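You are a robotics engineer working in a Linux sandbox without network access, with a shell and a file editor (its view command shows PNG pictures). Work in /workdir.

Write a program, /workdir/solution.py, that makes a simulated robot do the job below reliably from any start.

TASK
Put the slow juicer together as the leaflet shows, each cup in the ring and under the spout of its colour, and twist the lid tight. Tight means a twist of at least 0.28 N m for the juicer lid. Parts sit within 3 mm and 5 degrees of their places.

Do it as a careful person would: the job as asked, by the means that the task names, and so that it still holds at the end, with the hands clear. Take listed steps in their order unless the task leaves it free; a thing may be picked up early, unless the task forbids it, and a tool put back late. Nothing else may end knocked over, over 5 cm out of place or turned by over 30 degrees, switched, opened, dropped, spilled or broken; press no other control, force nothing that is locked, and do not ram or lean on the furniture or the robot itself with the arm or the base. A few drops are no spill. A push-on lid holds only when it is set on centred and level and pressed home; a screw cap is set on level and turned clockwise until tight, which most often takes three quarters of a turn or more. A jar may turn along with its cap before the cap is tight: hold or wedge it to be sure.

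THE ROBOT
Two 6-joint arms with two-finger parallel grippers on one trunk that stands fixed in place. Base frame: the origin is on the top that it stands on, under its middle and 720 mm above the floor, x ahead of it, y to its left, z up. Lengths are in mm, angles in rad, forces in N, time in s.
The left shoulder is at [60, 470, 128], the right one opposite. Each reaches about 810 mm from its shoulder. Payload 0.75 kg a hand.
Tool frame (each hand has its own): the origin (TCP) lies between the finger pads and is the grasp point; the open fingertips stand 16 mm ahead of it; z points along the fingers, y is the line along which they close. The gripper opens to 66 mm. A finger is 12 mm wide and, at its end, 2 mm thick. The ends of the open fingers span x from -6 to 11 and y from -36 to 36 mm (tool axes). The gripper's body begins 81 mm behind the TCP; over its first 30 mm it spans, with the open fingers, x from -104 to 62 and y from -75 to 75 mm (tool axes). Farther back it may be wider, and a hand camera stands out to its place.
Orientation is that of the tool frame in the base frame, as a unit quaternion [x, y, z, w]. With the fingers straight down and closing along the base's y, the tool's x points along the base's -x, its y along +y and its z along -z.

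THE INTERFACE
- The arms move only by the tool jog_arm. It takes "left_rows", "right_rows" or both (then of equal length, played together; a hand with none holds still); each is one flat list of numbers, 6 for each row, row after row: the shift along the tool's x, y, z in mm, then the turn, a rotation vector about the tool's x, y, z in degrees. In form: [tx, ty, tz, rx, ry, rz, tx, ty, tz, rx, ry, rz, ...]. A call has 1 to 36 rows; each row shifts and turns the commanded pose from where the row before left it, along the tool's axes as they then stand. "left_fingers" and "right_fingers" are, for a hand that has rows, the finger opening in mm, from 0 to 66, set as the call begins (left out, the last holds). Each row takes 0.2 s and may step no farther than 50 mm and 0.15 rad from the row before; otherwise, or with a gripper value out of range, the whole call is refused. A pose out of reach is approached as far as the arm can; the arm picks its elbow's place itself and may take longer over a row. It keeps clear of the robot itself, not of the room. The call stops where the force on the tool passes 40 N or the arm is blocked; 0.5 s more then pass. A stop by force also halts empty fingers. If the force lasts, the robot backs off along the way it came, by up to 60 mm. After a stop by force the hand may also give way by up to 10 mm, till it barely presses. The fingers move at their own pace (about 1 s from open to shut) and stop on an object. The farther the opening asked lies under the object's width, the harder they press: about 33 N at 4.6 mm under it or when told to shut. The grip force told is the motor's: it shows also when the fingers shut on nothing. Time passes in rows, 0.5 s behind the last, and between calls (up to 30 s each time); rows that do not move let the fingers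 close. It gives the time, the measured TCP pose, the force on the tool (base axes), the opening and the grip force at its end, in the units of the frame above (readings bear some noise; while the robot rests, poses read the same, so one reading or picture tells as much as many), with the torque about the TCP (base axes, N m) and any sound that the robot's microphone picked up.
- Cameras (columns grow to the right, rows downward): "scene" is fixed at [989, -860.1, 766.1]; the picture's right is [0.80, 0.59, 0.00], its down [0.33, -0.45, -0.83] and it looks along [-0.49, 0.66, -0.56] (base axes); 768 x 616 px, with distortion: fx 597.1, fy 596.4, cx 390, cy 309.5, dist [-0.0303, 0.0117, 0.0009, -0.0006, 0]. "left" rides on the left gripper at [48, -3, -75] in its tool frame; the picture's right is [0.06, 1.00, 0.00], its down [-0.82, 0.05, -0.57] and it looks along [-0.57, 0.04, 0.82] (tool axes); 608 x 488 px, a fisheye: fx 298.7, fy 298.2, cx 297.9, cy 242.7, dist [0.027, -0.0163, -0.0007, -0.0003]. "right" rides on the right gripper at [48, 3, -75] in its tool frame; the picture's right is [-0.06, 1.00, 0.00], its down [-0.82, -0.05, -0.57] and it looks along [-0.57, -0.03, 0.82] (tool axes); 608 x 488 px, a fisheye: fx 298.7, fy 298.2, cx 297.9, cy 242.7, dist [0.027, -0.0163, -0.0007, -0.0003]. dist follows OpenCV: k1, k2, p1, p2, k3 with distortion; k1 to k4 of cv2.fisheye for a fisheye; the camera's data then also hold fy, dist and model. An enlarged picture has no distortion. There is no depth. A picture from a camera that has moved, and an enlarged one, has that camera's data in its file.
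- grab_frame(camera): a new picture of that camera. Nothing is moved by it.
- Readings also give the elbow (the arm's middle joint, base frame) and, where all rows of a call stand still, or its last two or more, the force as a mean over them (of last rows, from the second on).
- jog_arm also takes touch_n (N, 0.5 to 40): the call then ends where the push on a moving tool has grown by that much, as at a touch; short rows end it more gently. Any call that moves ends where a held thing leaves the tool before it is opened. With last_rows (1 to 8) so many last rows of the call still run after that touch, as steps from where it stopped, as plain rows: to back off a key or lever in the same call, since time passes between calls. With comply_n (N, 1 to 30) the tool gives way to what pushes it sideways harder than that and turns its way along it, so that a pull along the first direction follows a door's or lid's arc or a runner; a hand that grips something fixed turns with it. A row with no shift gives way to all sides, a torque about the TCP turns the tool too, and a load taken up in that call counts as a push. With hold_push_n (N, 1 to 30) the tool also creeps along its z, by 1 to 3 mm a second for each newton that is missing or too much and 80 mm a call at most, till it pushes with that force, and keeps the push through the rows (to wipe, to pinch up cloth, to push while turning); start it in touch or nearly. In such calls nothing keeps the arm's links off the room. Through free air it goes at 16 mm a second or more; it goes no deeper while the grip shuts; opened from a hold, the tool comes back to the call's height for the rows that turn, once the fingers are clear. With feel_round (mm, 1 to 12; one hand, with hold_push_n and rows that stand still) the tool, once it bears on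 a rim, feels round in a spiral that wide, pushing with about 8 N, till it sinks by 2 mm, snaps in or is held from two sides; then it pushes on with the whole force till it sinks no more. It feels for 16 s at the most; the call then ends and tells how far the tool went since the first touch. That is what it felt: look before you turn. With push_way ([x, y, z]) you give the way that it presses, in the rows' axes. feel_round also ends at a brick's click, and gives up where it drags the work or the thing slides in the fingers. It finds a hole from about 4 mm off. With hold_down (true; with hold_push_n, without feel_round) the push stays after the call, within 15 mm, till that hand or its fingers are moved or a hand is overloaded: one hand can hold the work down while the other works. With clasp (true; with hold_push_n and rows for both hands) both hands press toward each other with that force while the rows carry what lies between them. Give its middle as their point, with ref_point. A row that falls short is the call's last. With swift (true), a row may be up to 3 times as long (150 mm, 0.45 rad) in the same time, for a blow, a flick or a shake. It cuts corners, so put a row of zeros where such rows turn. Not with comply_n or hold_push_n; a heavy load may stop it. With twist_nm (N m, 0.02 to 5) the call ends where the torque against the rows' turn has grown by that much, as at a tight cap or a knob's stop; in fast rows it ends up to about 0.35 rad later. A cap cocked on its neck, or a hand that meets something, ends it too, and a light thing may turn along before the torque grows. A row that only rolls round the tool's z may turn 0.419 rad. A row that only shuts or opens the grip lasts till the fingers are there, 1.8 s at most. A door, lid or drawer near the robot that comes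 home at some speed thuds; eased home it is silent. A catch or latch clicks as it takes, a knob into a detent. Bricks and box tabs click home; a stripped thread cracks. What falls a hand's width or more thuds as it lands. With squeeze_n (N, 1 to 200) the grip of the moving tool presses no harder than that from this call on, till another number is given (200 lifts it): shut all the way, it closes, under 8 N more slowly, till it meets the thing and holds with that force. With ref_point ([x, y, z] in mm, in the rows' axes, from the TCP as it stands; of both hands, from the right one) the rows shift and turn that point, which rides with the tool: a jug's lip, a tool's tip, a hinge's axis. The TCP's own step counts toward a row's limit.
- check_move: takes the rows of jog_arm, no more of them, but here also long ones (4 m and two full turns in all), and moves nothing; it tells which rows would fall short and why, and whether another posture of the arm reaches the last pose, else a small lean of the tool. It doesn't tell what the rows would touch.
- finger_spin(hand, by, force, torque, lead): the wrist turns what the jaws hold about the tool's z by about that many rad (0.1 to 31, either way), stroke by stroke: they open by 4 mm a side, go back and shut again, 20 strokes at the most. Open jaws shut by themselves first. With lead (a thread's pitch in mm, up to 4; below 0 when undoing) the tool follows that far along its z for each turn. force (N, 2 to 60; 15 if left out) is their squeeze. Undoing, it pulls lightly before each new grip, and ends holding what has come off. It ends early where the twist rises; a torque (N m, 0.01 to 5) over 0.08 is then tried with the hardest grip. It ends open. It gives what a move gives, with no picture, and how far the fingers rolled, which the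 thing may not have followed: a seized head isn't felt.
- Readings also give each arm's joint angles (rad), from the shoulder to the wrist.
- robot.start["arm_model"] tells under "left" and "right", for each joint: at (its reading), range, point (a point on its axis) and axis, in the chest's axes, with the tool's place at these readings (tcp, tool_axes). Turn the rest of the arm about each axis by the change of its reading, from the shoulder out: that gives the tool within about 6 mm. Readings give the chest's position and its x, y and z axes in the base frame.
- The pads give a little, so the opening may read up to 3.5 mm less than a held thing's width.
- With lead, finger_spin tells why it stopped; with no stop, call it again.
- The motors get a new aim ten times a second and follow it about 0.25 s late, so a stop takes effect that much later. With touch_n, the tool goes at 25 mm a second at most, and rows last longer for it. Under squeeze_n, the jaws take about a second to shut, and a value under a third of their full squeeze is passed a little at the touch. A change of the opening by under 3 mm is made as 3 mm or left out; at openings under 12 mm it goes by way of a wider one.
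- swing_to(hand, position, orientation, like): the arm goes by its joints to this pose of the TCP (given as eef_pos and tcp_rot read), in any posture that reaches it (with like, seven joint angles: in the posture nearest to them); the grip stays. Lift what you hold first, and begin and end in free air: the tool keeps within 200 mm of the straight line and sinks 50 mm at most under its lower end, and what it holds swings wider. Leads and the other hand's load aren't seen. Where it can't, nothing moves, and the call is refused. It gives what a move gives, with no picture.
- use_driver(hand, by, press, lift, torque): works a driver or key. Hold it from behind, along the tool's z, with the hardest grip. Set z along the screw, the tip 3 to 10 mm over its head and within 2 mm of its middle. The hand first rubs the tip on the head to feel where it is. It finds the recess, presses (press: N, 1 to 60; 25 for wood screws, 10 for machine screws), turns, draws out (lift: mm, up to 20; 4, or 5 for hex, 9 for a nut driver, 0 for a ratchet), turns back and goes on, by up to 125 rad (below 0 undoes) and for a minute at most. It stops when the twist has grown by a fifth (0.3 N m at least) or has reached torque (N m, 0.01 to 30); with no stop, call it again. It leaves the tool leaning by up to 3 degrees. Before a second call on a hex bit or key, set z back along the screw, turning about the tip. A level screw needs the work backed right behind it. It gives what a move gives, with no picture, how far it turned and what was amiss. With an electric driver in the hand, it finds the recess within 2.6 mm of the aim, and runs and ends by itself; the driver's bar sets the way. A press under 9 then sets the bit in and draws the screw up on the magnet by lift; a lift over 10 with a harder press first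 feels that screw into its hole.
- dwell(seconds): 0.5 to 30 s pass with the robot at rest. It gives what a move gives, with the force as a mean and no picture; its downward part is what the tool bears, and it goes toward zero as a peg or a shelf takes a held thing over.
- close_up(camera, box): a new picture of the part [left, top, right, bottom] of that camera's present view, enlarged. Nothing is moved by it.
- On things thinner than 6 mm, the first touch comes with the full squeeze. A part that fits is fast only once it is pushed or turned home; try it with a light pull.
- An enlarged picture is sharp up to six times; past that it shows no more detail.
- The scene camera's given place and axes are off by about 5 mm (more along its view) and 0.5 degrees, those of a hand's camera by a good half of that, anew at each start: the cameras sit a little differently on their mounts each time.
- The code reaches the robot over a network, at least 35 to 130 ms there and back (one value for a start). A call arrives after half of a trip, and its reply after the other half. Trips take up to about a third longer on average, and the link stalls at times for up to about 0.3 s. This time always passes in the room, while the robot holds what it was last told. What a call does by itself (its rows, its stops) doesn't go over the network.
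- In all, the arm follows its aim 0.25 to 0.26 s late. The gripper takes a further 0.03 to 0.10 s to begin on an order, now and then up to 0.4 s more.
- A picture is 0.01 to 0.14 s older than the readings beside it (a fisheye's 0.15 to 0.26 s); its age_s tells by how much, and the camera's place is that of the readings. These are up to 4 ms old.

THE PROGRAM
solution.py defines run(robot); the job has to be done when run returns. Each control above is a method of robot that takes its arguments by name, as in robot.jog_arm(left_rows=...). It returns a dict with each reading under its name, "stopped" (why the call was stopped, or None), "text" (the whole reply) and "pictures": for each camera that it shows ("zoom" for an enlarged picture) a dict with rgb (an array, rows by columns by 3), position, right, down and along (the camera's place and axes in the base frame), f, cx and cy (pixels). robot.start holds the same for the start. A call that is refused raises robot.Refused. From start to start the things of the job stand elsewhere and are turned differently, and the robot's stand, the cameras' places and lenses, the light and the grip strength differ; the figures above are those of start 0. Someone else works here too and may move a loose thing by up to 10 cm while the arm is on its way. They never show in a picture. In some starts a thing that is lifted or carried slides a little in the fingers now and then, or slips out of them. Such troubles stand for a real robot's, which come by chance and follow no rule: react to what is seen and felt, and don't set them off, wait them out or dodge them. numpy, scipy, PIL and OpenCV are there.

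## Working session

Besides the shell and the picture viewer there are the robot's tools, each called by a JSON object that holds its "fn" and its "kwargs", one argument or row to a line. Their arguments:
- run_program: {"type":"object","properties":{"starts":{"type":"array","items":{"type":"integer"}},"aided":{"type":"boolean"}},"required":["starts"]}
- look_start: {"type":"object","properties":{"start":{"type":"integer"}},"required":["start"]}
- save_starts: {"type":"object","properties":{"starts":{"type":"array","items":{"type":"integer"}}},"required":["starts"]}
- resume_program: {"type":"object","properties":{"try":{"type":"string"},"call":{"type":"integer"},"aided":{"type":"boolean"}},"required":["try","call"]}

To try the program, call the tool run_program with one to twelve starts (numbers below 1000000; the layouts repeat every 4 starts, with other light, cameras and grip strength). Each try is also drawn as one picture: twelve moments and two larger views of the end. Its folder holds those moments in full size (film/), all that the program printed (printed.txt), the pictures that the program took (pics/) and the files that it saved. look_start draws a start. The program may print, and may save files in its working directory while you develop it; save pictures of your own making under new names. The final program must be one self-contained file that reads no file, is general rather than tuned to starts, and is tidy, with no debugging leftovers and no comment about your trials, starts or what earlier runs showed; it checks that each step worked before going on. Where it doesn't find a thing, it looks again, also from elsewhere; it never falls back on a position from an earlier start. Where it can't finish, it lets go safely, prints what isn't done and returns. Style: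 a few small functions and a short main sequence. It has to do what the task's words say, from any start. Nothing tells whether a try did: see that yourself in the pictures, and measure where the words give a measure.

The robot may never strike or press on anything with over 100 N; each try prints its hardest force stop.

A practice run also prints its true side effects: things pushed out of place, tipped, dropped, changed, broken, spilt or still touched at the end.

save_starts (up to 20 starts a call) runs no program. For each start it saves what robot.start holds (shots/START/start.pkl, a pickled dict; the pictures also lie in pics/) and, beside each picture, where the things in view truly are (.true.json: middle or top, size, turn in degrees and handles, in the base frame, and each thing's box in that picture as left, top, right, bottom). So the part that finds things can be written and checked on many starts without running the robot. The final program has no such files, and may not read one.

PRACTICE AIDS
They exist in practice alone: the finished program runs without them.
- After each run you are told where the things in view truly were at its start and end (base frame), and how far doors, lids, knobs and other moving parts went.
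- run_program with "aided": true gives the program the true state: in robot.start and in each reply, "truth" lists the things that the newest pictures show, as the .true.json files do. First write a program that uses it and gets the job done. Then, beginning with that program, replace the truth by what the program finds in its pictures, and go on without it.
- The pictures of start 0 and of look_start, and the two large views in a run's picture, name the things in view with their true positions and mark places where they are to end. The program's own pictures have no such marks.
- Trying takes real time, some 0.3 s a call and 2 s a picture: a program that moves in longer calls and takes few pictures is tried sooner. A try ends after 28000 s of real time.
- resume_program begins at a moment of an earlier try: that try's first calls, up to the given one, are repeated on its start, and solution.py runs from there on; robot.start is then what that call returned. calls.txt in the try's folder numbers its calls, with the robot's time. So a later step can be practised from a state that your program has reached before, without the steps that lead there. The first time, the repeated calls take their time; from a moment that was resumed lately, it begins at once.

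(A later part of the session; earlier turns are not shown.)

{"fn": "run_program", "kwargs": {
  "starts": [4,5,9,13,15,16,17,10],
  "aided": true
}}

```text
start 4: the program ran to its end; ended at 1 s after 8 calls; force stops 0; side effects: none; picture: runs/006_start4/film.png
truly, at the start (base frame, mm): juicer motor middle [470.0, -50.0, 87.0], turned 89.0 degrees; juice cup middle [537.0, -410.0, 56.0], turned 90.0 degrees; pulp cup middle [548.0, 354.0, 56.0], turned 99.0 degrees; juicer drum middle [399.0, -340.0, 51.0], turned 90.0 degrees; juicer strainer middle [561.0, 214.0, 46.0], turned 99.0 degrees; juicer auger middle [537.0, -280.0, 51.0], turned 90.0 degrees; juicer pusher middle [416.0, 168.0, 50.0], turned 99.0 degrees; juicer lid middle [407.0, 308.0, 51.0], turned 99.0 degrees; grey draining board middle [477.0, 264.0, 4.0], turned 99.0 degrees; juicer leaflet middle [187.0, -25.0, 133.0], turned 95.0 degrees; white draining board middle [459.0, -340.0, 4.0], turned 90.0 degrees
truly, at the end (base frame, mm): juicer motor middle [470.0, -50.0, 87.0], turned 89.0 degrees; juice cup middle [537.0, -410.0, 56.0], turned 90.0 degrees; pulp cup middle [548.0, 354.0, 56.0], turned 99.0 degrees; juicer drum middle [399.0, -340.0, 51.0], turned 90.0 degrees; juicer strainer middle [561.0, 214.0, 46.0], turned 99.0 degrees; juicer auger middle [537.0, -280.0, 51.0], turned 90.0 degrees; juicer pusher middle [416.0, 168.0, 50.0], turned 99.0 degrees; juicer lid middle [407.0, 308.0, 51.0], turned 99.0 degrees; grey draining board middle [477.0, 264.0, 4.0], turned 99.0 degrees; juicer leaflet middle [187.0, -25.0, 133.0], turned 95.0 degrees; white draining board middle [459.0, -340.0, 4.0], turned 90.0 degrees
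[{'name': 'juicer motor', 'centre': [470.0, -50.0, 87.0], 'size': [286.0, 140.0, 173.0], 'yaw': 89.0, 'tilt': 0, 'foot_top_z': [0.0, 173.0]}, {'name': 'juice cup', 'centre': [537.0, -410.0, 56.0], 'size': [58.0, 55.0, 95.0], 'yaw': 90.0, 'tilt': 0, 'foot_top_z': [8.0, 103.0]}, {'name': 'pulp cup', 'centre': [548.0, 354.0, 56.0], 'size': [58.0, 55.0, 95.0], 'yaw': 99.0, 'tilt': 0, 'foot_top_z': [8.0, 103.0]}, {'name': 'juicer drum', 'centre': [399.0, -340.0, 51.0], 'size': [206.0, 122.0, 85.0], 'yaw': 90.0, 'tilt': 0, 'foot_top_z': [8.0, 93.0]}, {'name': 'juicer strainer', 'centre': [561.0, 214.0, 46.0], 'size': [116.0, 116.0, 75.0], 'yaw': 99.0, 'tilt': 0, 'foot_top_z': [8.0, 83.0]}, {'name': 'juicer auger', 'centre': [537.0, -280.0, 51.0], 'size': [80.0, 80.0, 85.0], 'yaw': 90.0, 'tilt': 0, 'foot_top_z': [8.0, 93.0]}, {'name': 'juicer pusher', 'centre': [416.0, 168.0, 50.0], 'size': [54.0, 54.0, 84.0], 'yaw': 99.0, 'tilt': 0, 'foot_top_z': [8.0, 92.0]}, {'name': 'juicer lid', 'centre': [407.0, 308.0, 51.0], 'size': [133.0, 131.0, 85.0], 'yaw': 99.0, 'tilt': 0, 'foot_top_z': [8.0, 93.0]}, {'name': 'grey draining board', 'centre': [477.0, 264.0, 4.0], 'size': [260.0, 280.0, 8.0], 'yaw': 99.0, 'tilt': 0, 'foot_top_z': [0.0, 8.0]}, {'name': 'juicer leaflet', 'centre': [187.0, -25.0, 133.0], 'size': [420.0, 193.0, 265.0], 'yaw': 95.0, 'tilt': 0, 'foot_top_z': [0.0, 265.0]}, {'name': 'white draining board', 'centre': [459.0, -340.0, 4.0], 'size': [260.0, 280.0, 8.0], 'yaw': 90.0, 'tilt': 0, 'foot_top_z': [0.0, 8.0]}]

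start 5: the program ran to its end; ended at 1 s after 8 calls; force stops 0; side effects: none; picture: runs/006_start5/film.png
truly, at the start (base frame, mm): juicer motor middle [469.0, -45.0, 87.0], turned 86.0 degrees; juice cup middle [572.0, -418.0, 56.0], turned 97.0 degrees; pulp cup middle [537.0, 378.0, 56.0], turned 90.0 degrees; juicer drum middle [426.0, -366.0, 51.0], turned 97.0 degrees; juicer strainer middle [528.0, 238.0, 46.0], turned 90.0 degrees; juicer auger middle [556.0, -289.0, 51.0], turned 97.0 degrees; juicer pusher middle [378.0, 214.0, 50.0], turned 90.0 degrees; juicer lid middle [390.0, 354.0, 51.0], turned 90.0 degrees; juicer leaflet middle [173.0, -33.0, 133.0], turned 92.0 degrees; grey draining board middle [453.0, 300.0, 4.0], turned 90.0 degrees; white draining board middle [486.0, -358.0, 4.0], turned 97.0 degrees
truly, at the end (base frame, mm): juicer motor middle [469.0, -45.0, 87.0], turned 86.0 degrees; juice cup middle [572.0, -418.0, 56.0], turned 97.0 degrees; pulp cup middle [537.0, 378.0, 56.0], turned 90.0 degrees; juicer drum middle [426.0, -366.0, 51.0], turned 97.0 degrees; juicer strainer middle [528.0, 238.0, 46.0], turned 90.0 degrees; juicer auger middle [556.0, -289.0, 51.0], turned 97.0 degrees; juicer pusher middle [378.0, 214.0, 50.0], turned 90.0 degrees; juicer lid middle [390.0, 354.0, 51.0], turned 90.0 degrees; juicer leaflet middle [173.0, -33.0, 133.0], turned 92.0 degrees; grey draining board middle [453.0, 300.0, 4.0], turned 90.0 degrees; white draining board middle [486.0, -358.0, 4.0], turned 97.0 degrees
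[{'name': 'juicer motor', 'centre': [469.0, -45.0, 87.0], 'size': [286.0, 140.0, 173.0], 'yaw': 86.0, 'tilt': 0, 'foot_top_z': [0.0, 173.0]}, {'name': 'juice cup', 'centre': [572.0, -418.0, 56.0], 'size': [58.0, 55.0, 95.0], 'yaw': 97.0, 'tilt': 0, 'foot_top_z': [8.0, 103.0]}, {'name': 'pulp cup', 'centre': [537.0, 378.0, 56.0], 'size': [58.0, 55.0, 95.0], 'yaw': 90.0, 'tilt': 0, 'foot_top_z': [8.0, 103.0]}, {'name': 'juicer drum', 'centre': [426.0, -366.0, 51.0], 'size': [206.0, 122.0, 85.0], 'yaw': 97.0, 'tilt': 0, 'foot_top_z': [8.0, 93.0]}, {'name': 'juicer strainer', 'centre': [528.0, 238.0, 46.0], 'size': [116.0, 116.0, 75.0], 'yaw': 90.0, 'tilt': 0, 'foot_top_z': [8.0, 83.0]}, {'name': 'juicer auger', 'centre': [556.0, -289.0, 51.0], 'size': [80.0, 80.0, 85.0], 'yaw': 97.0, 'tilt': 0, 'foot_top_z': [8.0, 93.0]}, {'name': 'juicer pusher', 'centre': [378.0, 214.0, 50.0], 'size': [54.0, 54.0, 84.0], 'yaw': 90.0, 'tilt': 0, 'foot_top_z': [8.0, 92.0]}, {'name': 'juicer lid', 'centre': [390.0, 354.0, 51.0], 'size': [133.0, 131.0, 85.0], 'yaw': 90.0, 'tilt': 0, 'foot_top_z': [8.0, 93.0]}, {'name': 'juicer leaflet', 'centre': [173.0, -33.0, 133.0], 'size': [420.0, 193.0, 265.0], 'yaw': 92.0, 'tilt': 0, 'foot_top_z': [0.0, 265.0]}, {'name': 'grey draining board', 'centre': [453.0, 300.0, 4.0], 'size': [260.0, 280.0, 8.0], 'yaw': 90.0, 'tilt': 0, 'foot_top_z': [0.0, 8.0]}, {'name': 'white draining board', 'centre': [486.0, -358.0, 4.0], 'size': [260.0, 280.0, 8.0], 'yaw': 97.0, 'tilt': 0, 'foot_top_z': [0.0, 8.0]}]

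start 9: the program ran to its end; ended at 1 s after 8 calls; force stops 0; side effects: none; picture: runs/006_start9/film.png
truly, at the start (base frame, mm): juicer motor middle [469.0, -45.0, 87.0], turned 86.0 degrees; juice cup middle [572.0, -418.0, 56.0], turned 97.0 degrees; pulp cup middle [537.0, 378.0, 56.0], turned 90.0 degrees; juicer drum middle [426.0, -366.0, 51.0], turned 97.0 degrees; juicer strainer middle [528.0, 238.0, 46.0], turned 90.0 degrees; juicer auger middle [556.0, -289.0, 51.0], turned 97.0 degrees; juicer pusher middle [378.0, 214.0, 50.0], turned 90.0 degrees; juicer lid middle [391.0, 354.0, 51.0], turned 90.0 degrees; juicer leaflet middle [173.0, -33.0, 133.0], turned 92.0 degrees; grey draining board middle [453.0, 300.0, 4.0], turned 90.0 degrees
truly, at the end (base frame, mm): juicer motor middle [469.0, -45.0, 87.0], turned 86.0 degrees; juice cup middle [572.0, -418.0, 56.0], turned 97.0 degrees; pulp cup middle [537.0, 378.0, 56.0], turned 90.0 degrees; juicer drum middle [426.0, -366.0, 51.0], turned 97.0 degrees; juicer strainer middle [528.0, 238.0, 46.0], turned 90.0 degrees; juicer auger middle [556.0, -289.0, 51.0], turned 97.0 degrees; juicer pusher middle [378.0, 214.0, 50.0], turned 90.0 degrees; juicer lid middle [391.0, 354.0, 51.0], turned 90.0 degrees; juicer leaflet middle [173.0, -33.0, 133.0], turned 92.0 degrees; grey draining board middle [453.0, 300.0, 4.0], turned 90.0 degrees
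[{'name': 'juicer motor', 'centre': [469.0, -45.0, 87.0], 'size': [286.0, 140.0, 173.0], 'yaw': 86.0, 'tilt': 0, 'foot_top_z': [0.0, 173.0]}, {'name': 'juice cup', 'centre': [572.0, -418.0, 56.0], 'size': [58.0, 55.0, 95.0], 'yaw': 97.0, 'tilt': 0, 'foot_top_z': [8.0, 103.0]}, {'name': 'pulp cup', 'centre': [537.0, 378.0, 56.0], 'size': [58.0, 55.0, 95.0], 'yaw': 90.0, 'tilt': 0, 'foot_top_z': [8.0, 103.0]}, {'name': 'juicer drum', 'centre': [426.0, -366.0, 51.0], 'size': [206.0, 122.0, 85.0], 'yaw': 97.0, 'tilt': 0, 'foot_top_z': [8.0, 93.0]}, {'name': 'juicer strainer', 'centre': [528.0, 238.0, 46.0], 'size': [116.0, 116.0, 75.0], 'yaw': 90.0, 'tilt': 0, 'foot_top_z': [8.0, 83.0]}, {'name': 'juicer auger', 'centre': [556.0, -289.0, 51.0], 'size': [80.0, 80.0, 85.0], 'yaw': 97.0, 'tilt': 0, 'foot_top_z': [8.0, 93.0]}, {'name': 'juicer pusher', 'centre': [378.0, 214.0, 50.0], 'size': [54.0, 54.0, 84.0], 'yaw': 90.0, 'tilt': 0, 'foot_top_z': [8.0, 92.0]}, {'name': 'juicer lid', 'centre': [391.0, 354.0, 51.0], 'size': [133.0, 131.0, 85.0], 'yaw': 90.0, 'tilt': 0, 'foot_top_z': [8.0, 93.0]}, {'name': 'juicer leaflet', 'centre': [173.0, -33.0, 133.0], 'size': [420.0, 193.0, 265.0], 'yaw': 92.0, 'tilt': 0, 'foot_top_z': [0.0, 265.0]}, {'name': 'grey draining board', 'centre': [453.0, 300.0, 4.0], 'size': [260.0, 280.0, 8.0], 'yaw': 90.0, 'tilt': 0, 'foot_top_z': [0.0, 8.0]}]

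start 13: the program ran to its end; ended at 1 s after 8 calls; force stops 0; side effects: none; picture: runs/006_start13/film.png
truly, at the start (base frame, mm): juicer motor middle [469.0, -45.0, 87.0], turned 86.0 degrees; juice cup middle [572.0, -418.0, 56.0], turned 97.0 degrees; pulp cup middle [537.0, 378.0, 56.0], turned 90.0 degrees; juicer drum middle [426.0, -366.0, 51.0], turned 97.0 degrees; juicer strainer middle [528.0, 238.0, 46.0], turned 90.0 degrees; juicer auger middle [556.0, -289.0, 51.0], turned 97.0 degrees; juicer pusher middle [378.0, 214.0, 50.0], turned 90.0 degrees; juicer lid middle [391.0, 354.0, 51.0], turned 90.0 degrees; juicer leaflet middle [173.0, -33.0, 133.0], turned 92.0 degrees; grey draining board middle [453.0, 300.0, 4.0], turned 90.0 degrees
truly, at the end (base frame, mm): juicer motor middle [469.0, -45.0, 87.0], turned 86.0 degrees; juice cup middle [572.0, -418.0, 56.0], turned 97.0 degrees; pulp cup middle [537.0, 378.0, 56.0], turned 90.0 degrees; juicer drum middle [426.0, -366.0, 51.0], turned 97.0 degrees; juicer strainer middle [528.0, 238.0, 46.0], turned 90.0 degrees; juicer auger middle [556.0, -289.0, 51.0], turned 97.0 degrees; juicer pusher middle [378.0, 214.0, 50.0], turned 90.0 degrees; juicer lid middle [391.0, 354.0, 51.0], turned 90.0 degrees; juicer leaflet middle [173.0, -33.0, 133.0], turned 92.0 degrees; grey draining board middle [453.0, 300.0, 4.0], turned 90.0 degrees
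[{'name': 'juicer motor', 'centre': [469.0, -45.0, 87.0], 'size': [286.0, 140.0, 173.0], 'yaw': 86.0, 'tilt': 0, 'foot_top_z': [0.0, 173.0]}, {'name': 'juice cup', 'centre': [572.0, -418.0, 56.0], 'size': [58.0, 55.0, 95.0], 'yaw': 97.0, 'tilt': 0, 'foot_top_z': [8.0, 103.0]}, {'name': 'pulp cup', 'centre': [537.0, 378.0, 56.0], 'size': [58.0, 55.0, 95.0], 'yaw': 90.0, 'tilt': 0, 'foot_top_z': [8.0, 103.0]}, {'name': 'juicer drum', 'centre': [426.0, -366.0, 51.0], 'size': [206.0, 122.0, 85.0], 'yaw': 97.0, 'tilt': 0, 'foot_top_z': [8.0, 93.0]}, {'name': 'juicer strainer', 'centre': [528.0, 238.0, 46.0], 'size': [116.0, 116.0, 75.0], 'yaw': 90.0, 'tilt': 0, 'foot_top_z': [8.0, 83.0]}, {'name': 'juicer auger', 'centre': [556.0, -289.0, 51.0], 'size': [80.0, 80.0, 85.0], 'yaw': 97.0, 'tilt': 0, 'foot_top_z': [8.0, 93.0]}, {'name': 'juicer pusher', 'centre': [378.0, 214.0, 50.0], 'size': [54.0, 54.0, 84.0], 'yaw': 90.0, 'tilt': 0, 'foot_top_z': [8.0, 92.0]}, {'name': 'juicer lid', 'centre': [391.0, 354.0, 51.0], 'size': [133.0, 131.0, 85.0], 'yaw': 90.0, 'tilt': 0, 'foot_top_z': [8.0, 93.0]}, {'name': 'juicer leaflet', 'centre': [173.0, -33.0, 133.0], 'size': [420.0, 193.0, 265.0], 'yaw': 92.0, 'tilt': 0, 'foot_top_z': [0.0, 265.0]}, {'name': 'grey draining board', 'centre': [453.0, 300.0, 4.0], 'size': [260.0, 280.0, 8.0], 'yaw': 90.0, 'tilt': 0, 'foot_top_z': [0.0, 8.0]}]

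start 15: the program ran to its end; ended at 1 s after 8 calls; force stops 0; side effects: none; picture: runs/006_start15/film.png
truly, at the start (base frame, mm): juicer motor middle [469.0, -45.0, 87.0], turned 88.0 degrees; juice cup middle [553.0, -410.0, 56.0], turned 90.0 degrees; pulp cup middle [561.0, 362.0, 56.0], turned 81.0 degrees; juicer drum middle [415.0, -340.0, 51.0], turned 90.0 degrees; juicer strainer middle [529.0, 226.0, 46.0], turned 81.0 degrees; juicer auger middle [553.0, -280.0, 51.0], turned 90.0 degrees; juicer pusher middle [378.0, 227.0, 50.0], turned 81.0 degrees; juicer lid middle [413.0, 363.0, 51.0], turned 81.0 degrees; grey draining board middle [465.0, 299.0, 4.0], turned 81.0 degrees; white draining board middle [475.0, -340.0, 4.0], turned 90.0 degrees
truly, at the end (base frame, mm): juicer motor middle [469.0, -45.0, 87.0], turned 88.0 degrees; juice cup middle [553.0, -410.0, 56.0], turned 90.0 degrees; pulp cup middle [561.0, 362.0, 56.0], turned 81.0 degrees; juicer drum middle [415.0, -340.0, 51.0], turned 90.0 degrees; juicer strainer middle [529.0, 226.0, 46.0], turned 81.0 degrees; juicer auger middle [553.0, -280.0, 51.0], turned 90.0 degrees; juicer pusher middle [378.0, 227.0, 50.0], turned 81.0 degrees; juicer lid middle [413.0, 363.0, 51.0], turned 81.0 degrees; grey draining board middle [465.0, 299.0, 4.0], turned 81.0 degrees; white draining board middle [475.0, -340.0, 4.0], turned 90.0 degrees
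[{'name': 'juicer motor', 'centre': [469.0, -45.0, 87.0], 'size': [286.0, 140.0, 173.0], 'yaw': 88.0, 'tilt': 0, 'foot_top_z': [0.0, 173.0]}, {'name': 'juice cup', 'centre': [553.0, -410.0, 56.0], 'size': [58.0, 55.0, 95.0], 'yaw': 90.0, 'tilt': 0, 'foot_top_z': [8.0, 103.0]}, {'name': 'pulp cup', 'centre': [561.0, 362.0, 56.0], 'size': [58.0, 55.0, 95.0], 'yaw': 81.0, 'tilt': 0, 'foot_top_z': [8.0, 103.0]}, {'name': 'juicer drum', 'centre': [415.0, -340.0, 51.0], 'size': [206.0, 122.0, 85.0], 'yaw': 90.0, 'tilt': 0, 'foot_top_z': [8.0, 93.0]}, {'name': 'juicer strainer', 'centre': [529.0, 226.0, 46.0], 'size': [116.0, 116.0, 75.0], 'yaw': 81.0, 'tilt': 0, 'foot_top_z': [8.0, 83.0]}, {'name': 'juicer auger', 'centre': [553.0, -280.0, 51.0], 'size': [80.0, 80.0, 85.0], 'yaw': 90.0, 'tilt': 0, 'foot_top_z': [8.0, 93.0]}, {'name': 'juicer pusher', 'centre': [378.0, 227.0, 50.0], 'size': [54.0, 54.0, 84.0], 'yaw': 81.0, 'tilt': 0, 'foot_top_z': [8.0, 92.0]}, {'name': 'juicer lid', 'centre': [413.0, 363.0, 51.0], 'size': [133.0, 131.0, 85.0], 'yaw': 81.0, 'tilt': 0, 'foot_top_z': [8.0, 93.0]}, {'name': 'grey draining board', 'centre': [465.0, 299.0, 4.0], 'size': [260.0, 280.0, 8.0], 'yaw': 81.0, 'tilt': 0, 'foot_top_z': [0.0, 8.0]}, {'name': 'white draining board', 'centre': [475.0, -340.0, 4.0], 'size': [260.0, 280.0, 8.0], 'yaw': 90.0, 'tilt': 0, 'foot_top_z': [0.0, 8.0]}]

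start 16: the program ran to its end; ended at 1 s after 8 calls; force stops 0; side effects: none; picture: runs/006_start16/film.png
truly, at the start (base frame, mm): juicer motor middle [470.0, -50.0, 87.0], turned 89.0 degrees; juice cup middle [537.0, -410.0, 56.0], turned 90.0 degrees; pulp cup middle [548.0, 354.0, 56.0], turned 99.0 degrees; juicer drum middle [399.0, -340.0, 51.0], turned 90.0 degrees; juicer strainer middle [561.0, 214.0, 46.0], turned 99.0 degrees; juicer auger middle [537.0, -280.0, 51.0], turned 90.0 degrees; juicer pusher middle [416.0, 168.0, 50.0], turned 99.0 degrees; juicer lid middle [407.0, 308.0, 51.0], turned 99.0 degrees; juicer leaflet middle [187.0, -25.0, 133.0], turned 95.0 degrees; grey draining board middle [477.0, 264.0, 4.0], turned 99.0 degrees; white draining board middle [459.0, -340.0, 4.0], turned 90.0 degrees
truly, at the end (base frame, mm): juicer motor middle [470.0, -50.0, 87.0], turned 89.0 degrees; juice cup middle [537.0, -410.0, 56.0], turned 90.0 degrees; pulp cup middle [548.0, 354.0, 56.0], turned 99.0 degrees; juicer drum middle [399.0, -340.0, 51.0], turned 90.0 degrees; juicer strainer middle [561.0, 214.0, 46.0], turned 99.0 degrees; juicer auger middle [537.0, -280.0, 51.0], turned 90.0 degrees; juicer pusher middle [416.0, 168.0, 50.0], turned 99.0 degrees; juicer lid middle [407.0, 308.0, 51.0], turned 99.0 degrees; juicer leaflet middle [187.0, -25.0, 133.0], turned 95.0 degrees; grey draining board middle [477.0, 264.0, 4.0], turned 99.0 degrees; white draining board middle [459.0, -340.0, 4.0], turned 90.0 degrees
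[{'name': 'juicer motor', 'centre': [470.0, -50.0, 87.0], 'size': [286.0, 140.0, 173.0], 'yaw': 89.0, 'tilt': 0, 'foot_top_z': [0.0, 173.0]}, {'name': 'juice cup', 'centre': [537.0, -410.0, 56.0], 'size': [58.0, 55.0, 95.0], 'yaw': 90.0, 'tilt': 0, 'foot_top_z': [8.0, 103.0]}, {'name': 'pulp cup', 'centre': [548.0, 354.0, 56.0], 'size': [58.0, 55.0, 95.0], 'yaw': 99.0, 'tilt': 0, 'foot_top_z': [8.0, 103.0]}, {'name': 'juicer drum', 'centre': [399.0, -340.0, 51.0], 'size': [206.0, 122.0, 85.0], 'yaw': 90.0, 'tilt': 0, 'foot_top_z': [8.0, 93.0]}, {'name': 'juicer strainer', 'centre': [561.0, 214.0, 46.0], 'size': [116.0, 116.0, 75.0], 'yaw': 99.0, 'tilt': 0, 'foot_top_z': [8.0, 83.0]}, {'name': 'juicer auger', 'centre': [537.0, -280.0, 51.0], 'size': [80.0, 80.0, 85.0], 'yaw': 90.0, 'tilt': 0, 'foot_top_z': [8.0, 93.0]}, {'name': 'juicer pusher', 'centre': [416.0, 168.0, 50.0], 'size': [54.0, 54.0, 84.0], 'yaw': 99.0, 'tilt': 0, 'foot_top_z': [8.0, 92.0]}, {'name': 'juicer lid', 'centre': [407.0, 308.0, 51.0], 'size': [133.0, 131.0, 85.0], 'yaw': 99.0, 'tilt': 0, 'foot_top_z': [8.0, 93.0]}, {'name': 'juicer leaflet', 'centre': [187.0, -25.0, 133.0], 'size': [420.0, 193.0, 265.0], 'yaw': 95.0, 'tilt': 0, 'foot_top_z': [0.0, 265.0]}, {'name': 'grey draining board', 'centre': [477.0, 264.0, 4.0], 'size': [260.0, 280.0, 8.0], 'yaw': 99.0, 'tilt': 0, 'foot_top_z': [0.0, 8.0]}, {'name': 'white draining board', 'centre': [459.0, -340.0, 4.0], 'size': [260.0, 280.0, 8.0], 'yaw': 90.0, 'tilt': 0, 'foot_top_z': [0.0, 8.0]}]

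start 17: the program ran to its end; ended at 1 s after 8 calls; force stops 0; side effects: none; picture: runs/006_start17/film.png
truly, at the start (base frame, mm): juicer motor middle [469.0, -45.0, 87.0], turned 86.0 degrees; juice cup middle [572.0, -418.0, 56.0], turned 97.0 degrees; pulp cup middle [537.0, 378.0, 56.0], turned 90.0 degrees; juicer drum middle [426.0, -366.0, 51.0], turned 97.0 degrees; juicer strainer middle [528.0, 238.0, 46.0], turned 90.0 degrees; juicer auger middle [556.0, -289.0, 51.0], turned 97.0 degrees; juicer pusher middle [378.0, 214.0, 50.0], turned 90.0 degrees; juicer lid middle [390.0, 354.0, 51.0], turned 90.0 degrees; juicer leaflet middle [173.0, -33.0, 133.0], turned 92.0 degrees; grey draining board middle [453.0, 300.0, 4.0], turned 90.0 degrees; white draining board middle [486.0, -358.0, 4.0], turned 97.0 degrees
truly, at the end (base frame, mm): juicer motor middle [469.0, -45.0, 87.0], turned 86.0 degrees; juice cup middle [572.0, -418.0, 56.0], turned 97.0 degrees; pulp cup middle [537.0, 378.0, 56.0], turned 90.0 degrees; juicer drum middle [426.0, -366.0, 51.0], turned 97.0 degrees; juicer strainer middle [528.0, 238.0, 46.0], turned 90.0 degrees; juicer auger middle [556.0, -289.0, 51.0], turned 97.0 degrees; juicer pusher middle [378.0, 214.0, 50.0], turned 90.0 degrees; juicer lid middle [390.0, 354.0, 51.0], turned 90.0 degrees; juicer leaflet middle [173.0, -33.0, 133.0], turned 92.0 degrees; grey draining board middle [453.0, 300.0, 4.0], turned 90.0 degrees; white draining board middle [486.0, -358.0, 4.0], turned 97.0 degrees
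[{'name': 'juicer motor', 'centre': [469.0, -45.0, 87.0], 'size': [286.0, 140.0, 173.0], 'yaw': 86.0, 'tilt': 0, 'foot_top_z': [0.0, 173.0]}, {'name': 'juice cup', 'centre': [572.0, -418.0, 56.0], 'size': [58.0, 55.0, 95.0], 'yaw': 97.0, 'tilt': 0, 'foot_top_z': [8.0, 103.0]}, {'name': 'pulp cup', 'centre': [537.0, 378.0, 56.0], 'size': [58.0, 55.0, 95.0], 'yaw': 90.0, 'tilt': 0, 'foot_top_z': [8.0, 103.0]}, {'name': 'juicer drum', 'centre': [426.0, -366.0, 51.0], 'size': [206.0, 122.0, 85.0], 'yaw': 97.0, 'tilt': 0, 'foot_top_z': [8.0, 93.0]}, {'name': 'juicer strainer', 'centre': [528.0, 238.0, 46.0], 'size': [116.0, 116.0, 75.0], 'yaw': 90.0, 'tilt': 0, 'foot_top_z': [8.0, 83.0]}, {'name': 'juicer auger', 'centre': [556.0, -289.0, 51.0], 'size': [80.0, 80.0, 85.0], 'yaw': 97.0, 'tilt': 0, 'foot_top_z': [8.0, 93.0]}, {'name': 'juicer pusher', 'centre': [378.0, 214.0, 50.0], 'size': [54.0, 54.0, 84.0], 'yaw': 90.0, 'tilt': 0, 'foot_top_z': [8.0, 92.0]}, {'name': 'juicer lid', 'centre': [390.0, 354.0, 51.0], 'size': [133.0, 131.0, 85.0], 'yaw': 90.0, 'tilt': 0, 'foot_top_z': [8.0, 93.0]}, {'name': 'juicer leaflet', 'centre': [173.0, -33.0, 133.0], 'size': [420.0, 193.0, 265.0], 'yaw': 92.0, 'tilt': 0, 'foot_top_z': [0.0, 265.0]}, {'name': 'grey draining board', 'centre': [453.0, 300.0, 4.0], 'size': [260.0, 280.0, 8.0], 'yaw': 90.0, 'tilt': 0, 'foot_top_z': [0.0, 8.0]}, {'name': 'white draining board', 'centre': [486.0, -358.0, 4.0], 'size': [260.0, 280.0, 8.0], 'yaw': 97.0, 'tilt': 0, 'foot_top_z': [0.0, 8.0]}]

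start 10: the program ran to its end; ended at 1 s after 8 calls; force stops 0; side effects: none; picture: runs/006_start10/film.png
truly, at the start (base frame, mm): juicer motor middle [500.0, -16.0, 87.0], turned 81.0 degrees; juice cup middle [556.0, -403.0, 56.0], turned 93.0 degrees; pulp cup middle [542.0, 398.0, 56.0], turned 90.0 degrees; juicer drum middle [415.0, -340.0, 51.0], turned 93.0 degrees; juicer strainer middle [532.0, 258.0, 46.0], turned 90.0 degrees; juicer auger middle [550.0, -273.0, 51.0], turned 93.0 degrees; juicer pusher middle [382.0, 234.0, 50.0], turned 90.0 degrees; juicer lid middle [395.0, 374.0, 51.0], turned 90.0 degrees; grey draining board middle [457.0, 320.0, 4.0], turned 90.0 degrees; white draining board middle [475.0, -337.0, 4.0], turned 93.0 degrees; juicer leaflet middle [164.0, -14.0, 133.0], turned 91.0 degrees
truly, at the end (base frame, mm): juicer motor middle [500.0, -16.0, 87.0], turned 81.0 degrees; juice cup middle [556.0, -403.0, 56.0], turned 93.0 degrees; pulp cup middle [542.0, 398.0, 56.0], turned 90.0 degrees; juicer drum middle [415.0, -340.0, 51.0], turned 93.0 degrees; juicer strainer middle [532.0, 258.0, 46.0], turned 90.0 degrees; juicer auger middle [550.0, -273.0, 51.0], turned 93.0 degrees; juicer pusher middle [382.0, 234.0, 50.0], turned 90.0 degrees; juicer lid middle [395.0, 374.0, 51.0], turned 90.0 degrees; grey draining board middle [457.0, 320.0, 4.0], turned 90.0 degrees; white draining board middle [475.0, -337.0, 4.0], turned 93.0 degrees; juicer leaflet middle [164.0, -14.0, 133.0], turned 91.0 degrees
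[{'name': 'juicer motor', 'centre': [500.0, -16.0, 87.0], 'size': [286.0, 140.0, 173.0], 'yaw': 81.0, 'tilt': 0, 'foot_top_z': [0.0, 173.0]}, {'name': 'juice cup', 'centre': [556.0, -403.0, 56.0], 'size': [58.0, 55.0, 95.0], 'yaw': 93.0, 'tilt': 0, 'foot_top_z': [8.0, 103.0]}, {'name': 'pulp cup', 'centre': [542.0, 398.0, 56.0], 'size': [58.0, 55.0, 95.0], 'yaw': 90.0, 'tilt': 0, 'foot_top_z': [8.0, 103.0]}, {'name': 'juicer drum', 'centre': [415.0, -340.0, 51.0], 'size': [206.0, 122.0, 85.0], 'yaw': 93.0, 'tilt': 0, 'foot_top_z': [8.0, 93.0]}, {'name': 'juicer strainer', 'centre': [532.0, 258.0, 46.0], 'size': [116.0, 116.0, 75.0], 'yaw': 90.0, 'tilt': 0, 'foot_top_z': [8.0, 83.0]}, {'name': 'juicer auger', 'centre': [550.0, -273.0, 51.0], 'size': [80.0, 80.0, 85.0], 'yaw': 93.0, 'tilt': 0, 'foot_top_z': [8.0, 93.0]}, {'name': 'juicer pusher', 'centre': [382.0, 234.0, 50.0], 'size': [54.0, 54.0, 84.0], 'yaw': 90.0, 'tilt': 0, 'foot_top_z': [8.0, 92.0]}, {'name': 'juicer lid', 'centre': [395.0, 374.0, 51.0], 'size': [133.0, 131.0, 85.0], 'yaw': 90.0, 'tilt': 0, 'foot_top_z': [8.0, 93.0]}, {'name': 'grey draining board', 'centre': [457.0, 320.0, 4.0], 'size': [260.0, 280.0, 8.0], 'yaw': 90.0, 'tilt': 0, 'foot_top_z': [0.0, 8.0]}, {'name': 'white draining board', 'centre': [475.0, -337.0, 4.0], 'size': [260.0, 280.0, 8.0], 'yaw': 93.0, 'tilt': 0, 'foot_top_z': [0.0, 8.0]}, {'name': 'juicer leaflet', 'centre': [164.0, -14.0, 133.0], 'size': [420.0, 193.0, 265.0], 'yaw': 91.0, 'tilt': 0, 'foot_top_z': [0.0, 265.0]}]
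```

```bash
cd /workdir; ls runs; ls runs/006*; head -c 1500 runs/006*/printed.txt
```

```text
002_start1
003_start2
004_start3
005_start2
006_start10
006_start13
006_start15
006_start16
006_start17
006_start4
006_start5
006_start9
runs/006_start10:
calls.txt
film
film.png
pics
printed.txt
solution.py
zooms.pkl

runs/006_start13:
calls.txt
film
film.png
pics
printed.txt
solution.py
zooms.pkl

runs/006_start15:
calls.txt
film
film.png
pics
printed.txt
solution.py
zooms.pkl

runs/006_start16:
calls.txt
film
film.png
pics
printed.txt
solution.py
zooms.pkl

runs/006_start17:
calls.txt
film
film.png
pics
printed.txt
solution.py
zooms.pkl

runs/006_start4:
calls.txt
film
film.png
pics
printed.txt
solution.py
zooms.pkl

runs/006_start5:
calls.txt
film
film.png
pics
printed.txt
solution.py
zooms.pkl

runs/006_start9:
calls.txt
film
film.png
pics
printed.txt
solution.py
zooms.pkl
==> runs/006_start10/printed.txt <==
[{'name': 'juicer motor', 'centre': [500.0, -16.0, 87.0], 'size': [286.0, 140.0, 173.0], 'yaw': 81.0, 'tilt': 0, 'foot_top_z': [0.0, 173.0]}, {'name': 'juice cup', 'centre': [556.0, -403.0, 56.0], 'size': [58.0, 55.0, 95.0], 'yaw': 93.0, 'tilt': 0, 'foot_top_z': [8.0, 103.0]}, {'name': 'pulp cup', 'centre': [542.0, 398.0, 56.0], 'size': [58.0, 55.0, 95.0], 'yaw': 90.0, 'tilt': 0, 'foot_top_z': [8.0, 103.0]}, {'name': 'juicer drum', 'centre': [415.0, -340.0, 51.0], 'size': [206.0, 122.0, 85.0], 'yaw': 93.0, 'tilt': 0, 'foot_top_z': [8.0, 93.0]}, {'name': 'juicer strainer', 'centre': [532.0, 258.0, 46.0], 'size': [116.0, 116.0, 75.0], 'yaw': 90.0, 'tilt': 0, 'foot_top_z': [8.0, 83.0]}, {'name': 'juicer auger', 'centre': [550.0, -273.0, 51.0], 'size': [80.0, 80.0, 85.0], 'yaw': 93.0, 'tilt': 0, 'foot_top_z': [8.0, 93.0]}, {'name': 'juicer pusher', 'centre': [382.0, 234.0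, 50.0], 'size': [54.0, 54.0, 84.0], 'yaw': 90.0, 'tilt': 0, 'foot_top_z': [8.0, 92.0]}, {'name': 'juicer lid', 'centre': [395.0, 374.0, 51.0], 'size': [133.0, 131.0, 85.0], 'yaw': 90.0, 'tilt': 0, 'foot_top_z': [8.0, 93.0]}, {'name': 'grey draining board', 'centre': [457.0, 320.0, 4.0], 'size': [260.0, 280.0, 8.0], 'yaw': 90.0, 'tilt': 0, 'foot_top_z': [0.0, 8.0]}, {'name': 'white draining board', 'centre': [475.0, -337.0, 4.0], 'size': [260.0, 280.0, 8.0], 'yaw': 93.0, 'tilt': 0, 'foot_top_z': [0.0, 8.0]}, {'name': 'juicer leaflet', 'centre': [164.0, -14.0, 133.0], 'size': [420.0, 193.0, 265.0], 'yaw': 91.0, 't
==> runs/006_start13/printed.txt <==
[{'name': 'juicer motor', 'centre': [469.0, -45.0, 87.0], 'size': [286.0, 140.0, 173.0], 'yaw': 86.0, 'tilt': 0, 'foot_top_z': [0.0, 173.0]}, {'name': 'juice cup', 'centre': [572.0, -418.0, 56.0], 'size': [58.0, 55.0, 95.0], 'yaw': 97.0, 'tilt': 0, 'foot_top_z': [8.0, 103.0]}, {'name': 'pulp cup', 'centre': [537.0, 378.0, 56.0], 'size': [58.0, 55.0, 95.0], 'yaw': 90.0, 'tilt': 0, 'foot_top_z': [8.0, 103.0]}, {'name': 'juicer drum', 'centre': [426.0, -366.0, 51.0], 'size': [206.0, 122.0, 85.0], 'yaw': 97.0, 'tilt': 0, 'foot_top_z': [8.0, 93.0]}, {'name': 'juicer strainer', 'centre': [528.0, 238.0, 46.0], 'size': [116.0, 116.0, 75.0], 'yaw': 90.0, 'tilt': 0, 'foot_top_z': [8.0, 83.0]}, {'name': 'juicer auger', 'centre': [556.0, -289.0, 51.0], 'size': [80.0, 80.0, 85.0], 'yaw': 97.0, 'tilt': 0, 'foot_top_z': [8.0, 93.0]}, {'name': 'juicer pusher', 'centre': [378.0, 214.0, 50.0], 'size': [54.0, 54.0, 84.0], 'yaw': 90.0, 'tilt': 0, 'foot_top_z': [8.0, 92.0]}, {'name': 'juicer lid', 'centre': [391.0, 354.0, 51.0], 'size': [133.0, 131.0, 85.0], 'yaw': 90.0, 'tilt': 0, 'foot_top_z': [8.0, 93.0]}, {'name': 'juicer leaflet', 'centre':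 [173.0, -33.0, 133.0], 'size': [420.0, 193.0, 265.0], 'yaw': 92.0, 'tilt': 0, 'foot_top_z': [0.0, 265.0]}, {'name': 'grey draining board', 'centre': [453.0, 300.0, 4.0], 'size': [260.0, 280.0, 8.0], 'yaw': 90.0, 'tilt': 0, 'foot_top_z': [0.0, 8.0]}]

==> runs/006_start15/printed.txt <==
[{'name': 'juicer motor', 'centre': [469.0, -45.0, 87.0], 'size': [286.0, 140.0, 173.0], 'yaw': 88.0, 'tilt': 0, 'foot_top_z': [0.0, 173.0]}, {'name': 'juice cup', 'centre': [553.0, -410.0, 56.0], 'size': [58.0, 55.0, 95.0], 'yaw': 90.0, 'tilt': 0, 'foot_top_z': [8.0, 103.0]}, {'name': 'pulp cup', 'centre': [561.0, 362.0, 56.0], 'size': [58.0, 55.0, 95.0], 'yaw': 81.0, 'tilt': 0, 'foot_top_z': [8.0, 103.0]}, {'name': 'juicer drum', 'centre': [415.0, -340.0, 51.0], 'size': [206.0, 122.0, 85.0], 'yaw': 90.0, 'tilt': 0, 'foot_top_z': [8.0, 93.0]}, {'name': 'juicer strainer', 'centre': [529.0, 226.0, 46.0], 'size': [116.0, 116.0, 75.0], 'yaw': 81.0, 'tilt': 0, 'foot_top_z': [8.0, 83.0]}, {'name': 'juicer auger', 'centre': [553.0, -280.0, 51.0], 'size': [80.0, 80.0, 85.0], 'yaw': 90.0, 'tilt': 0, 'foot_top_z': [8.0, 93.0]}, {'name': 'juicer pusher', 'centre': [378.0, 227.0, 50.0], 'size': [54.0, 54.0, 84.0], 'yaw': 81.0, 'tilt': 0, 'foot_top_z': [8.0, 92.0]}, {'name': 'juicer lid', 'centre': [413.0, 363.0, 51.0], 'size': [133.0, 131.0, 85.0], 'yaw': 81.0, 'tilt': 0, 'foot_top_z': [8.0, 93.0]}, {'name': 'grey draining board', 'centre': [465.0, 299.0, 4.0], 'size': [260.0, 280.0, 8.0], 'yaw': 81.0, 'tilt': 0, 'foot_top_z': [0.0, 8.0]}, {'name': 'white draining board', 'centre': [475.0, -340.0, 4.0], 'size': [260.0, 280.0, 8.0], 'yaw': 90.0, 'tilt': 0, 'foot_top_z': [0.0, 8.0]}]

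==> runs/006_start16/printed.txt <==
[{'name': 'juicer motor', 'centre': [470.0, -50.0, 87.0], 'size': [286.0, 140.0, 173.0], 'yaw': 89.0, 'tilt': 0, 'foot_top_z': [0.0, 173.0]}, {'name': 'juice cup', 'centre': [537.0, -410.0, 56.0], 'size': [58.0, 55.0, 95.0], 'yaw': 90.0, 'tilt': 0, 'foot_top_z': [8.0, 103.0]}, {'name': 'pulp cup', 'centre': [548.0, 354.0, 56.0], 'size': [58.0, 55.0, 95.0], 'yaw': 99.0, 'tilt': 0, 'foot_top_z': [8.0, 103.0]}, {'name': 'juicer drum', 'centre': [399.0, -340.0, 51.0], 'size': [206.0, 122.0, 85.0], 'yaw': 90.0, 'tilt': 0, 'foot_top_z': [8.0, 93.0]}, {'name': 'juicer strainer', 'centre': [561.0, 214.0, 46.0], 'size': [116.0, 116.0, 75.0], 'yaw': 99.0, 'tilt': 0, 'foot_top_z': [8.0, 83.0]}, {'name': 'juicer auger', 'centre': [537.0, -280.0, 51.0], 'size': [80.0, 80.0, 85.0], 'yaw': 90.0, 'tilt': 0, 'foot_top_z': [8.0, 93.0]}, {'name': 'juicer pusher', 'centre': [416.0, 168.0, 50.0], 'size': [54.0, 54.0, 84.0], 'yaw': 99.0, 'tilt': 0, 'foot_top_z': [8.0, 92.0]}, {'name': 'juicer lid', 'centre': [407.0, 308.0, 51.0], 'size': [133.0, 131.0, 85.0], 'yaw': 99.0, 'tilt': 0, 'foot_top_z': [8.0, 93.0]}, {'name': 'juicer leaflet', 'centre': [187.0, -25.0, 133.0], 'size': [420.0, 193.0, 265.0], 'yaw': 95.0, 'tilt': 0, 'foot_top_z': [0.0, 265.0]}, {'name': 'grey draining board', 'centre': [477.0, 264.0, 4.0], 'size': [260.0, 280.0, 8.0], 'yaw': 99.0, 'tilt': 0, 'foot_top_z': [0.0, 8.0]}, {'name': 'white draining board', 'centre': [459.0, -340.0, 4.0], 'size': [260.0, 280.0, 8.0], 'yaw': 90.0, 
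==> runs/006_start17/printed.txt <==
[{'name': 'juicer motor', 'centre': [469.0, -45.0, 87.0], 'size': [286.0, 140.0, 173.0], 'yaw': 86.0, 'tilt': 0, 'foot_top_z': [0.0, 173.0]}, {'name': 'juice cup', 'centre': [572.0, -418.0, 56.0], 'size': [58.0, 55.0, 95.0], 'yaw': 97.0, 'tilt': 0, 'foot_top_z': [8.0, 103.0]}, {'name': 'pulp cup', 'centre': [537.0, 378.0, 56.0], 'size': [58.0, 55.0, 95.0], 'yaw': 90.0, 'tilt': 0, 'foot_top_z': [8.0, 103.0]}, {'name': 'juicer drum', 'centre': [426.0, -366.0, 51.0], 'size': [206.0, 122.0, 85.0], 'yaw': 97.0, 'tilt': 0, 'foot_top_z': [8.0, 93.0]}, {'name': 'juicer strainer', 'centre': [528.0, 238.0, 46.0], 'size': [116.0, 116.0, 75.0], 'yaw': 90.0, 'tilt': 0, 'foot_top_z': [8.0, 83.0]}, {'name': 'juicer auger', 'centre': [556.0, -289.0, 51.0], 'size': [80.0, 80.0, 85.0], 'yaw': 97.0, 'tilt': 0, 'foot_top_z': [8.0, 93.0]}, {'name': 'juicer pusher', 'centre': [378.0, 214.0, 50.0], 'size': [54.0, 54.0, 84.0], 'yaw': 90.0, 'tilt': 0, 'foot_top_z': [8.0, 92.0]}, {'name': 'juicer lid', 'centre': [390.0, 354.0, 51.0], 'size': [133.0, 131.0, 85.0], 'yaw': 90.0, 'tilt': 0, 'foot_top_z': [8.0, 93.0]}, {'name': 'juicer leaflet', 'centre': [173.0, -33.0, 133.0], 'size': [420.0, 193.0, 265.0], 'yaw': 92.0, 'tilt': 0, 'foot_top_z': [0.0, 265.0]}, {'name': 'grey draining board', 'centre': [453.0, 300.0, 4.0], 'size': [260.0, 280.0, 8.0], 'yaw': 90.0, 'tilt': 0, 'foot_top_z': [0.0, 8.0]}, {'name': 'white draining board', 'centre': [486.0, -358.0, 4.0], 'size': [260.0, 280.0, 8.0], 'yaw': 97.0, 
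==> runs/006_start4/printed.txt <==
[{'name': 'juicer motor', 'centre': [470.0, -50.0, 87.0], 'size': [286.0, 140.0, 173.0], 'yaw': 89.0, 'tilt': 0, 'foot_top_z': [0.0, 173.0]}, {'name': 'juice cup', 'centre': [537.0, -410.0, 56.0], 'size': [58.0, 55.0, 95.0], 'yaw': 90.0, 'tilt': 0, 'foot_top_z': [8.0, 103.0]}, {'name': 'pulp cup', 'centre': [548.0, 354.0, 56.0], 'size': [58.0, 55.0, 95.0], 'yaw': 99.0, 'tilt': 0, 'foot_top_z': [8.0, 103.0]}, {'name': 'juicer drum', 'centre': [399.0, -340.0, 51.0], 'size': [206.0, 122.0, 85.0], 'yaw': 90.0, 'tilt': 0, 'foot_top_z': [8.0, 93.0]}, {'name': 'juicer strainer', 'centre': [561.0, 214.0, 46.0], 'size': [116.0, 116.0, 75.0], 'yaw': 99.0, 'tilt': 0, 'foot_top_z': [8.0, 83.0]}, {'name': 'juicer auger', 'centre': [537.0, -280.0, 51.0], 'size': [80.0, 80.0, 85.0], 'yaw': 90.0, 'tilt': 0, 'foot_top_z': [8.0, 93.0]}, {'name': 'juicer pusher', 'centre': [416.0, 168.0, 50.0], 'size': [54.0, 54.0, 84.0], 'yaw': 99.0, 'tilt': 0, 'foot_top_z': [8.0, 92.0]}, {'name': 'juicer lid', 'centre': [407.0, 308.0, 51.0], 'size': [133.0, 131.0, 85.0], 'yaw': 99.0, 'tilt': 0, 'foot_top_z': [8.0, 93.0]}, {'name': 'grey draining board', 'centre': [477.0, 264.0, 4.0], 'size': [260.0, 280.0, 8.0], 'yaw': 99.0, 'tilt': 0, 'foot_top_z': [0.0, 8.0]}, {'name': 'juicer leaflet', 'centre': [187.0, -25.0, 133.0], 'size': [420.0, 193.0, 265.0], 'yaw': 95.0, 'tilt': 0, 'foot_top_z': [0.0, 265.0]}, {'name': 'white draining board', 'centre': [459.0, -340.0, 4.0], 'size': [260.0, 280.0, 8.0], 'yaw': 90.0, 
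==> runs/006_start5/printed.txt <==
[{'name': 'juicer motor', 'centre': [469.0, -45.0, 87.0], 'size': [286.0, 140.0, 173.0], 'yaw': 86.0, 'tilt': 0, 'foot_top_z': [0.0, 173.0]}, {'name': 'juice cup', 'centre': [572.0, -418.0, 56.0], 'size': [58.0, 55.0, 95.0], 'yaw': 97.0, 'tilt': 0, 'foot_top_z': [8.0, 103.0]}, {'name': 'pulp cup', 'centre': [537.0, 378.0, 56.0], 'size': [58.0, 55.0, 95.0], 'yaw': 90.0, 'tilt': 0, 'foot_top_z': [8.0, 103.0]}, {'name': 'juicer drum', 'centre': [426.0, -366.0, 51.0], 'size': [206.0, 122.0, 85.0], 'yaw': 97.0, 'tilt': 0, 'foot_top_z': [8.0, 93.0]}, {'name': 'juicer strainer', 'centre': [528.0, 238.0, 46.0], 'size': [116.0, 116.0, 75.0], 'yaw': 90.0, 'tilt': 0, 'foot_top_z': [8.0, 83.0]}, {'name': 'juicer auger', 'centre': [556.0, -289.0, 51.0], 'size': [80.0, 80.0, 85.0], 'yaw': 97.0, 'tilt': 0, 'foot_top_z': [8.0, 93.0]}, {'name': 'juicer pusher', 'centre': [378.0, 214.0, 50.0], 'size': [54.0, 54.0, 84.0], 'yaw': 90.0, 'tilt': 0, 'foot_top_z': [8.0, 92.0]}, {'name': 'juicer lid', 'centre': [390.0, 354.0, 51.0], 'size': [133.0, 131.0, 85.0], 'yaw': 90.0, 'tilt': 0, 'foot_top_z': [8.0, 93.0]}, {'name': 'juicer leaflet', 'centre': [173.0, -33.0, 133.0], 'size': [420.0, 193.0, 265.0], 'yaw': 92.0, 'tilt': 0, 'foot_top_z': [0.0, 265.0]}, {'name': 'grey draining board', 'centre': [453.0, 300.0, 4.0], 'size': [260.0, 280.0, 8.0], 'yaw': 90.0, 'tilt': 0, 'foot_top_z': [0.0, 8.0]}, {'name': 'white draining board', 'centre': [486.0, -358.0, 4.0], 'size': [260.0, 280.0, 8.0], 'yaw': 97.0, 
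==> runs/006_start9/printed.txt <==
[{'name': 'juicer motor', 'centre': [469.0, -45.0, 87.0], 'size': [286.0, 140.0, 173.0], 'yaw': 86.0, 'tilt': 0, 'foot_top_z': [0.0, 173.0]}, {'name': 'juice cup', 'centre': [572.0, -418.0, 56.0], 'size': [58.0, 55.0, 95.0], 'yaw': 97.0, 'tilt': 0, 'foot_top_z': [8.0, 103.0]}, {'name': 'pulp cup', 'centre': [537.0, 378.0, 56.0], 'size': [58.0, 55.0, 95.0], 'yaw': 90.0, 'tilt': 0, 'foot_top_z': [8.0, 103.0]}, {'name': 'juicer drum', 'centre': [426.0, -366.0, 51.0], 'size': [206.0, 122.0, 85.0], 'yaw': 97.0, 'tilt': 0, 'foot_top_z': [8.0, 93.0]}, {'name': 'juicer strainer', 'centre': [528.0, 238.0, 46.0], 'size': [116.0, 116.0, 75.0], 'yaw': 90.0, 'tilt': 0, 'foot_top_z': [8.0, 83.0]}, {'name': 'juicer auger', 'centre': [556.0, -289.0, 51.0], 'size': [80.0, 80.0, 85.0], 'yaw': 97.0, 'tilt': 0, 'foot_top_z': [8.0, 93.0]}, {'name': 'juicer pusher', 'centre': [378.0, 214.0, 50.0], 'size': [54.0, 54.0, 84.0], 'yaw': 90.0, 'tilt': 0, 'foot_top_z': [8.0, 92.0]}, {'name': 'juicer lid', 'centre': [391.0, 354.0, 51.0], 'size': [133.0, 131.0, 85.0], 'yaw': 90.0, 'tilt': 0, 'foot_top_z': [8.0, 93.0]}, {'name': 'juicer leaflet', 'centre': [173.0, -33.0, 133.0], 'size': [420.0, 193.0, 265.0], 'yaw': 92.0, 'tilt': 0, 'foot_top_z': [0.0, 265.0]}, {'name': 'grey draining board', 'centre': [453.0, 300.0, 4.0], 'size': [260.0, 280.0, 8.0], 'yaw': 90.0, 'tilt': 0, 'foot_top_z': [0.0, 8.0]}]
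```

```bash
cd /workdir
cat > solution.py <<'E'
import numpy as np, pickle, cv2
from scipy.spatial.transform import Rotation as Rot
np.set_printoptions(precision=2,suppress=True,linewidth=200)
def pose(p,R):
    T=np.eye(4);T[:3,:3]=R;T[:3,3]=p;return T
def read(r,h): return pose(r[h+'_eef_pos'],Rot.from_quat(r[h+'_tcp_rot']).as_matrix())
def tool(p,az,tilt):
    return pose(p,(Rot.from_euler('z',az,degrees=True)*Rot.from_euler('y',180-tilt,degrees=True)).as_matrix())
def rows(A,B,step=30,ang=6):
    rv=Rot.from_matrix(A[:3,:3].T@B[:3,:3]).as_rotvec(degrees=True); d=B[:3,3]-A[:3,3]
    n=int(max(1,np.ceil(np.linalg.norm(d)/step),np.ceil(np.linalg.norm(rv)/ang)))
    out=[]
    for i in range(n):
        R=A[:3,:3]@Rot.from_rotvec(rv*i/n,degrees=True).as_matrix()
        out+=list(R.T@d/n)+list(rv/n)
    return [float(x) for x in out]
def run(robot):
    log=open('log.txt','w'); rec=[]
    s=robot.start; cmd={h:read(s,h) for h in('left','right')}
    def go(h,B,tag='',**k):
        r=robot.jog_arm(**{h+'_rows':rows(cmd[h],B)},**k); cmd[h]=B
        M=read(r,h)
        print(tag,h,r['time_s'],'err',M[:3,3]-B[:3,3],Rot.from_matrix(M[:3,:3]@B[:3,:3].T).as_rotvec(degrees=True),'F',r[h+'_contact_force'],r[h+'_ft_torque'],r['stopped'],list(r['pictures']),file=log)
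        return r
    def snap(h,r,tag):
        p=robot.grab_frame(camera=h)
        rec.append((tag,h,{k:v for k,v in r.items() if k!='pictures'},p['pictures']))
        return p
    r=go('right',cmd['right'],'zero'); print(r['text'],file=log)
    r=go('right',cmd['right'],'zero')
    h='right'
    B=tool([400,-130,260],45,50); r=go(h,B,'big'); p=snap(h,r,'a'); print(p['text'],list(p),file=log)
    z=robot.close_up(camera=h,box=[200,100,400,260]); print(z['text'],{a:b for a,b in z['pictures']['zoom'].items() if a!='rgb'},{a:b for a,b in p['pictures'][h].items() if a!='rgb'},file=log)
    for i in range(2): r=go(h,cmd[h],'zero')
    for ax in range(3):
        for sg in (1,1,1,1,1,1,-1,-1,-1,-1,-1,-1):
            B=cmd[h].copy();B[ax,3]+=sg*1.5; r=go(h,B,f'ax{ax} {sg}')
    for w in (66,40,20,0,66):
        r=go(h,cmd[h],f'w{w}',right_fingers=w); r=robot.dwell(seconds=1.0); snap(h,r,f'w{w}')
    h='left'
    r=go(h,tool([430,100,200],-55,50),'big'); snap(h,r,'b')
    r=go(h,tool([480,300,170],-15,40),'big'); snap(h,r,'c')
    c=robot.check_move(left_rows=[0,0,400,0,0,0]); print(c,file=log)
    robot.grab_frame(camera='scene')
    pickle.dump(rec,open('rec.pkl','wb'))
E
```

```text
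(no output)
```

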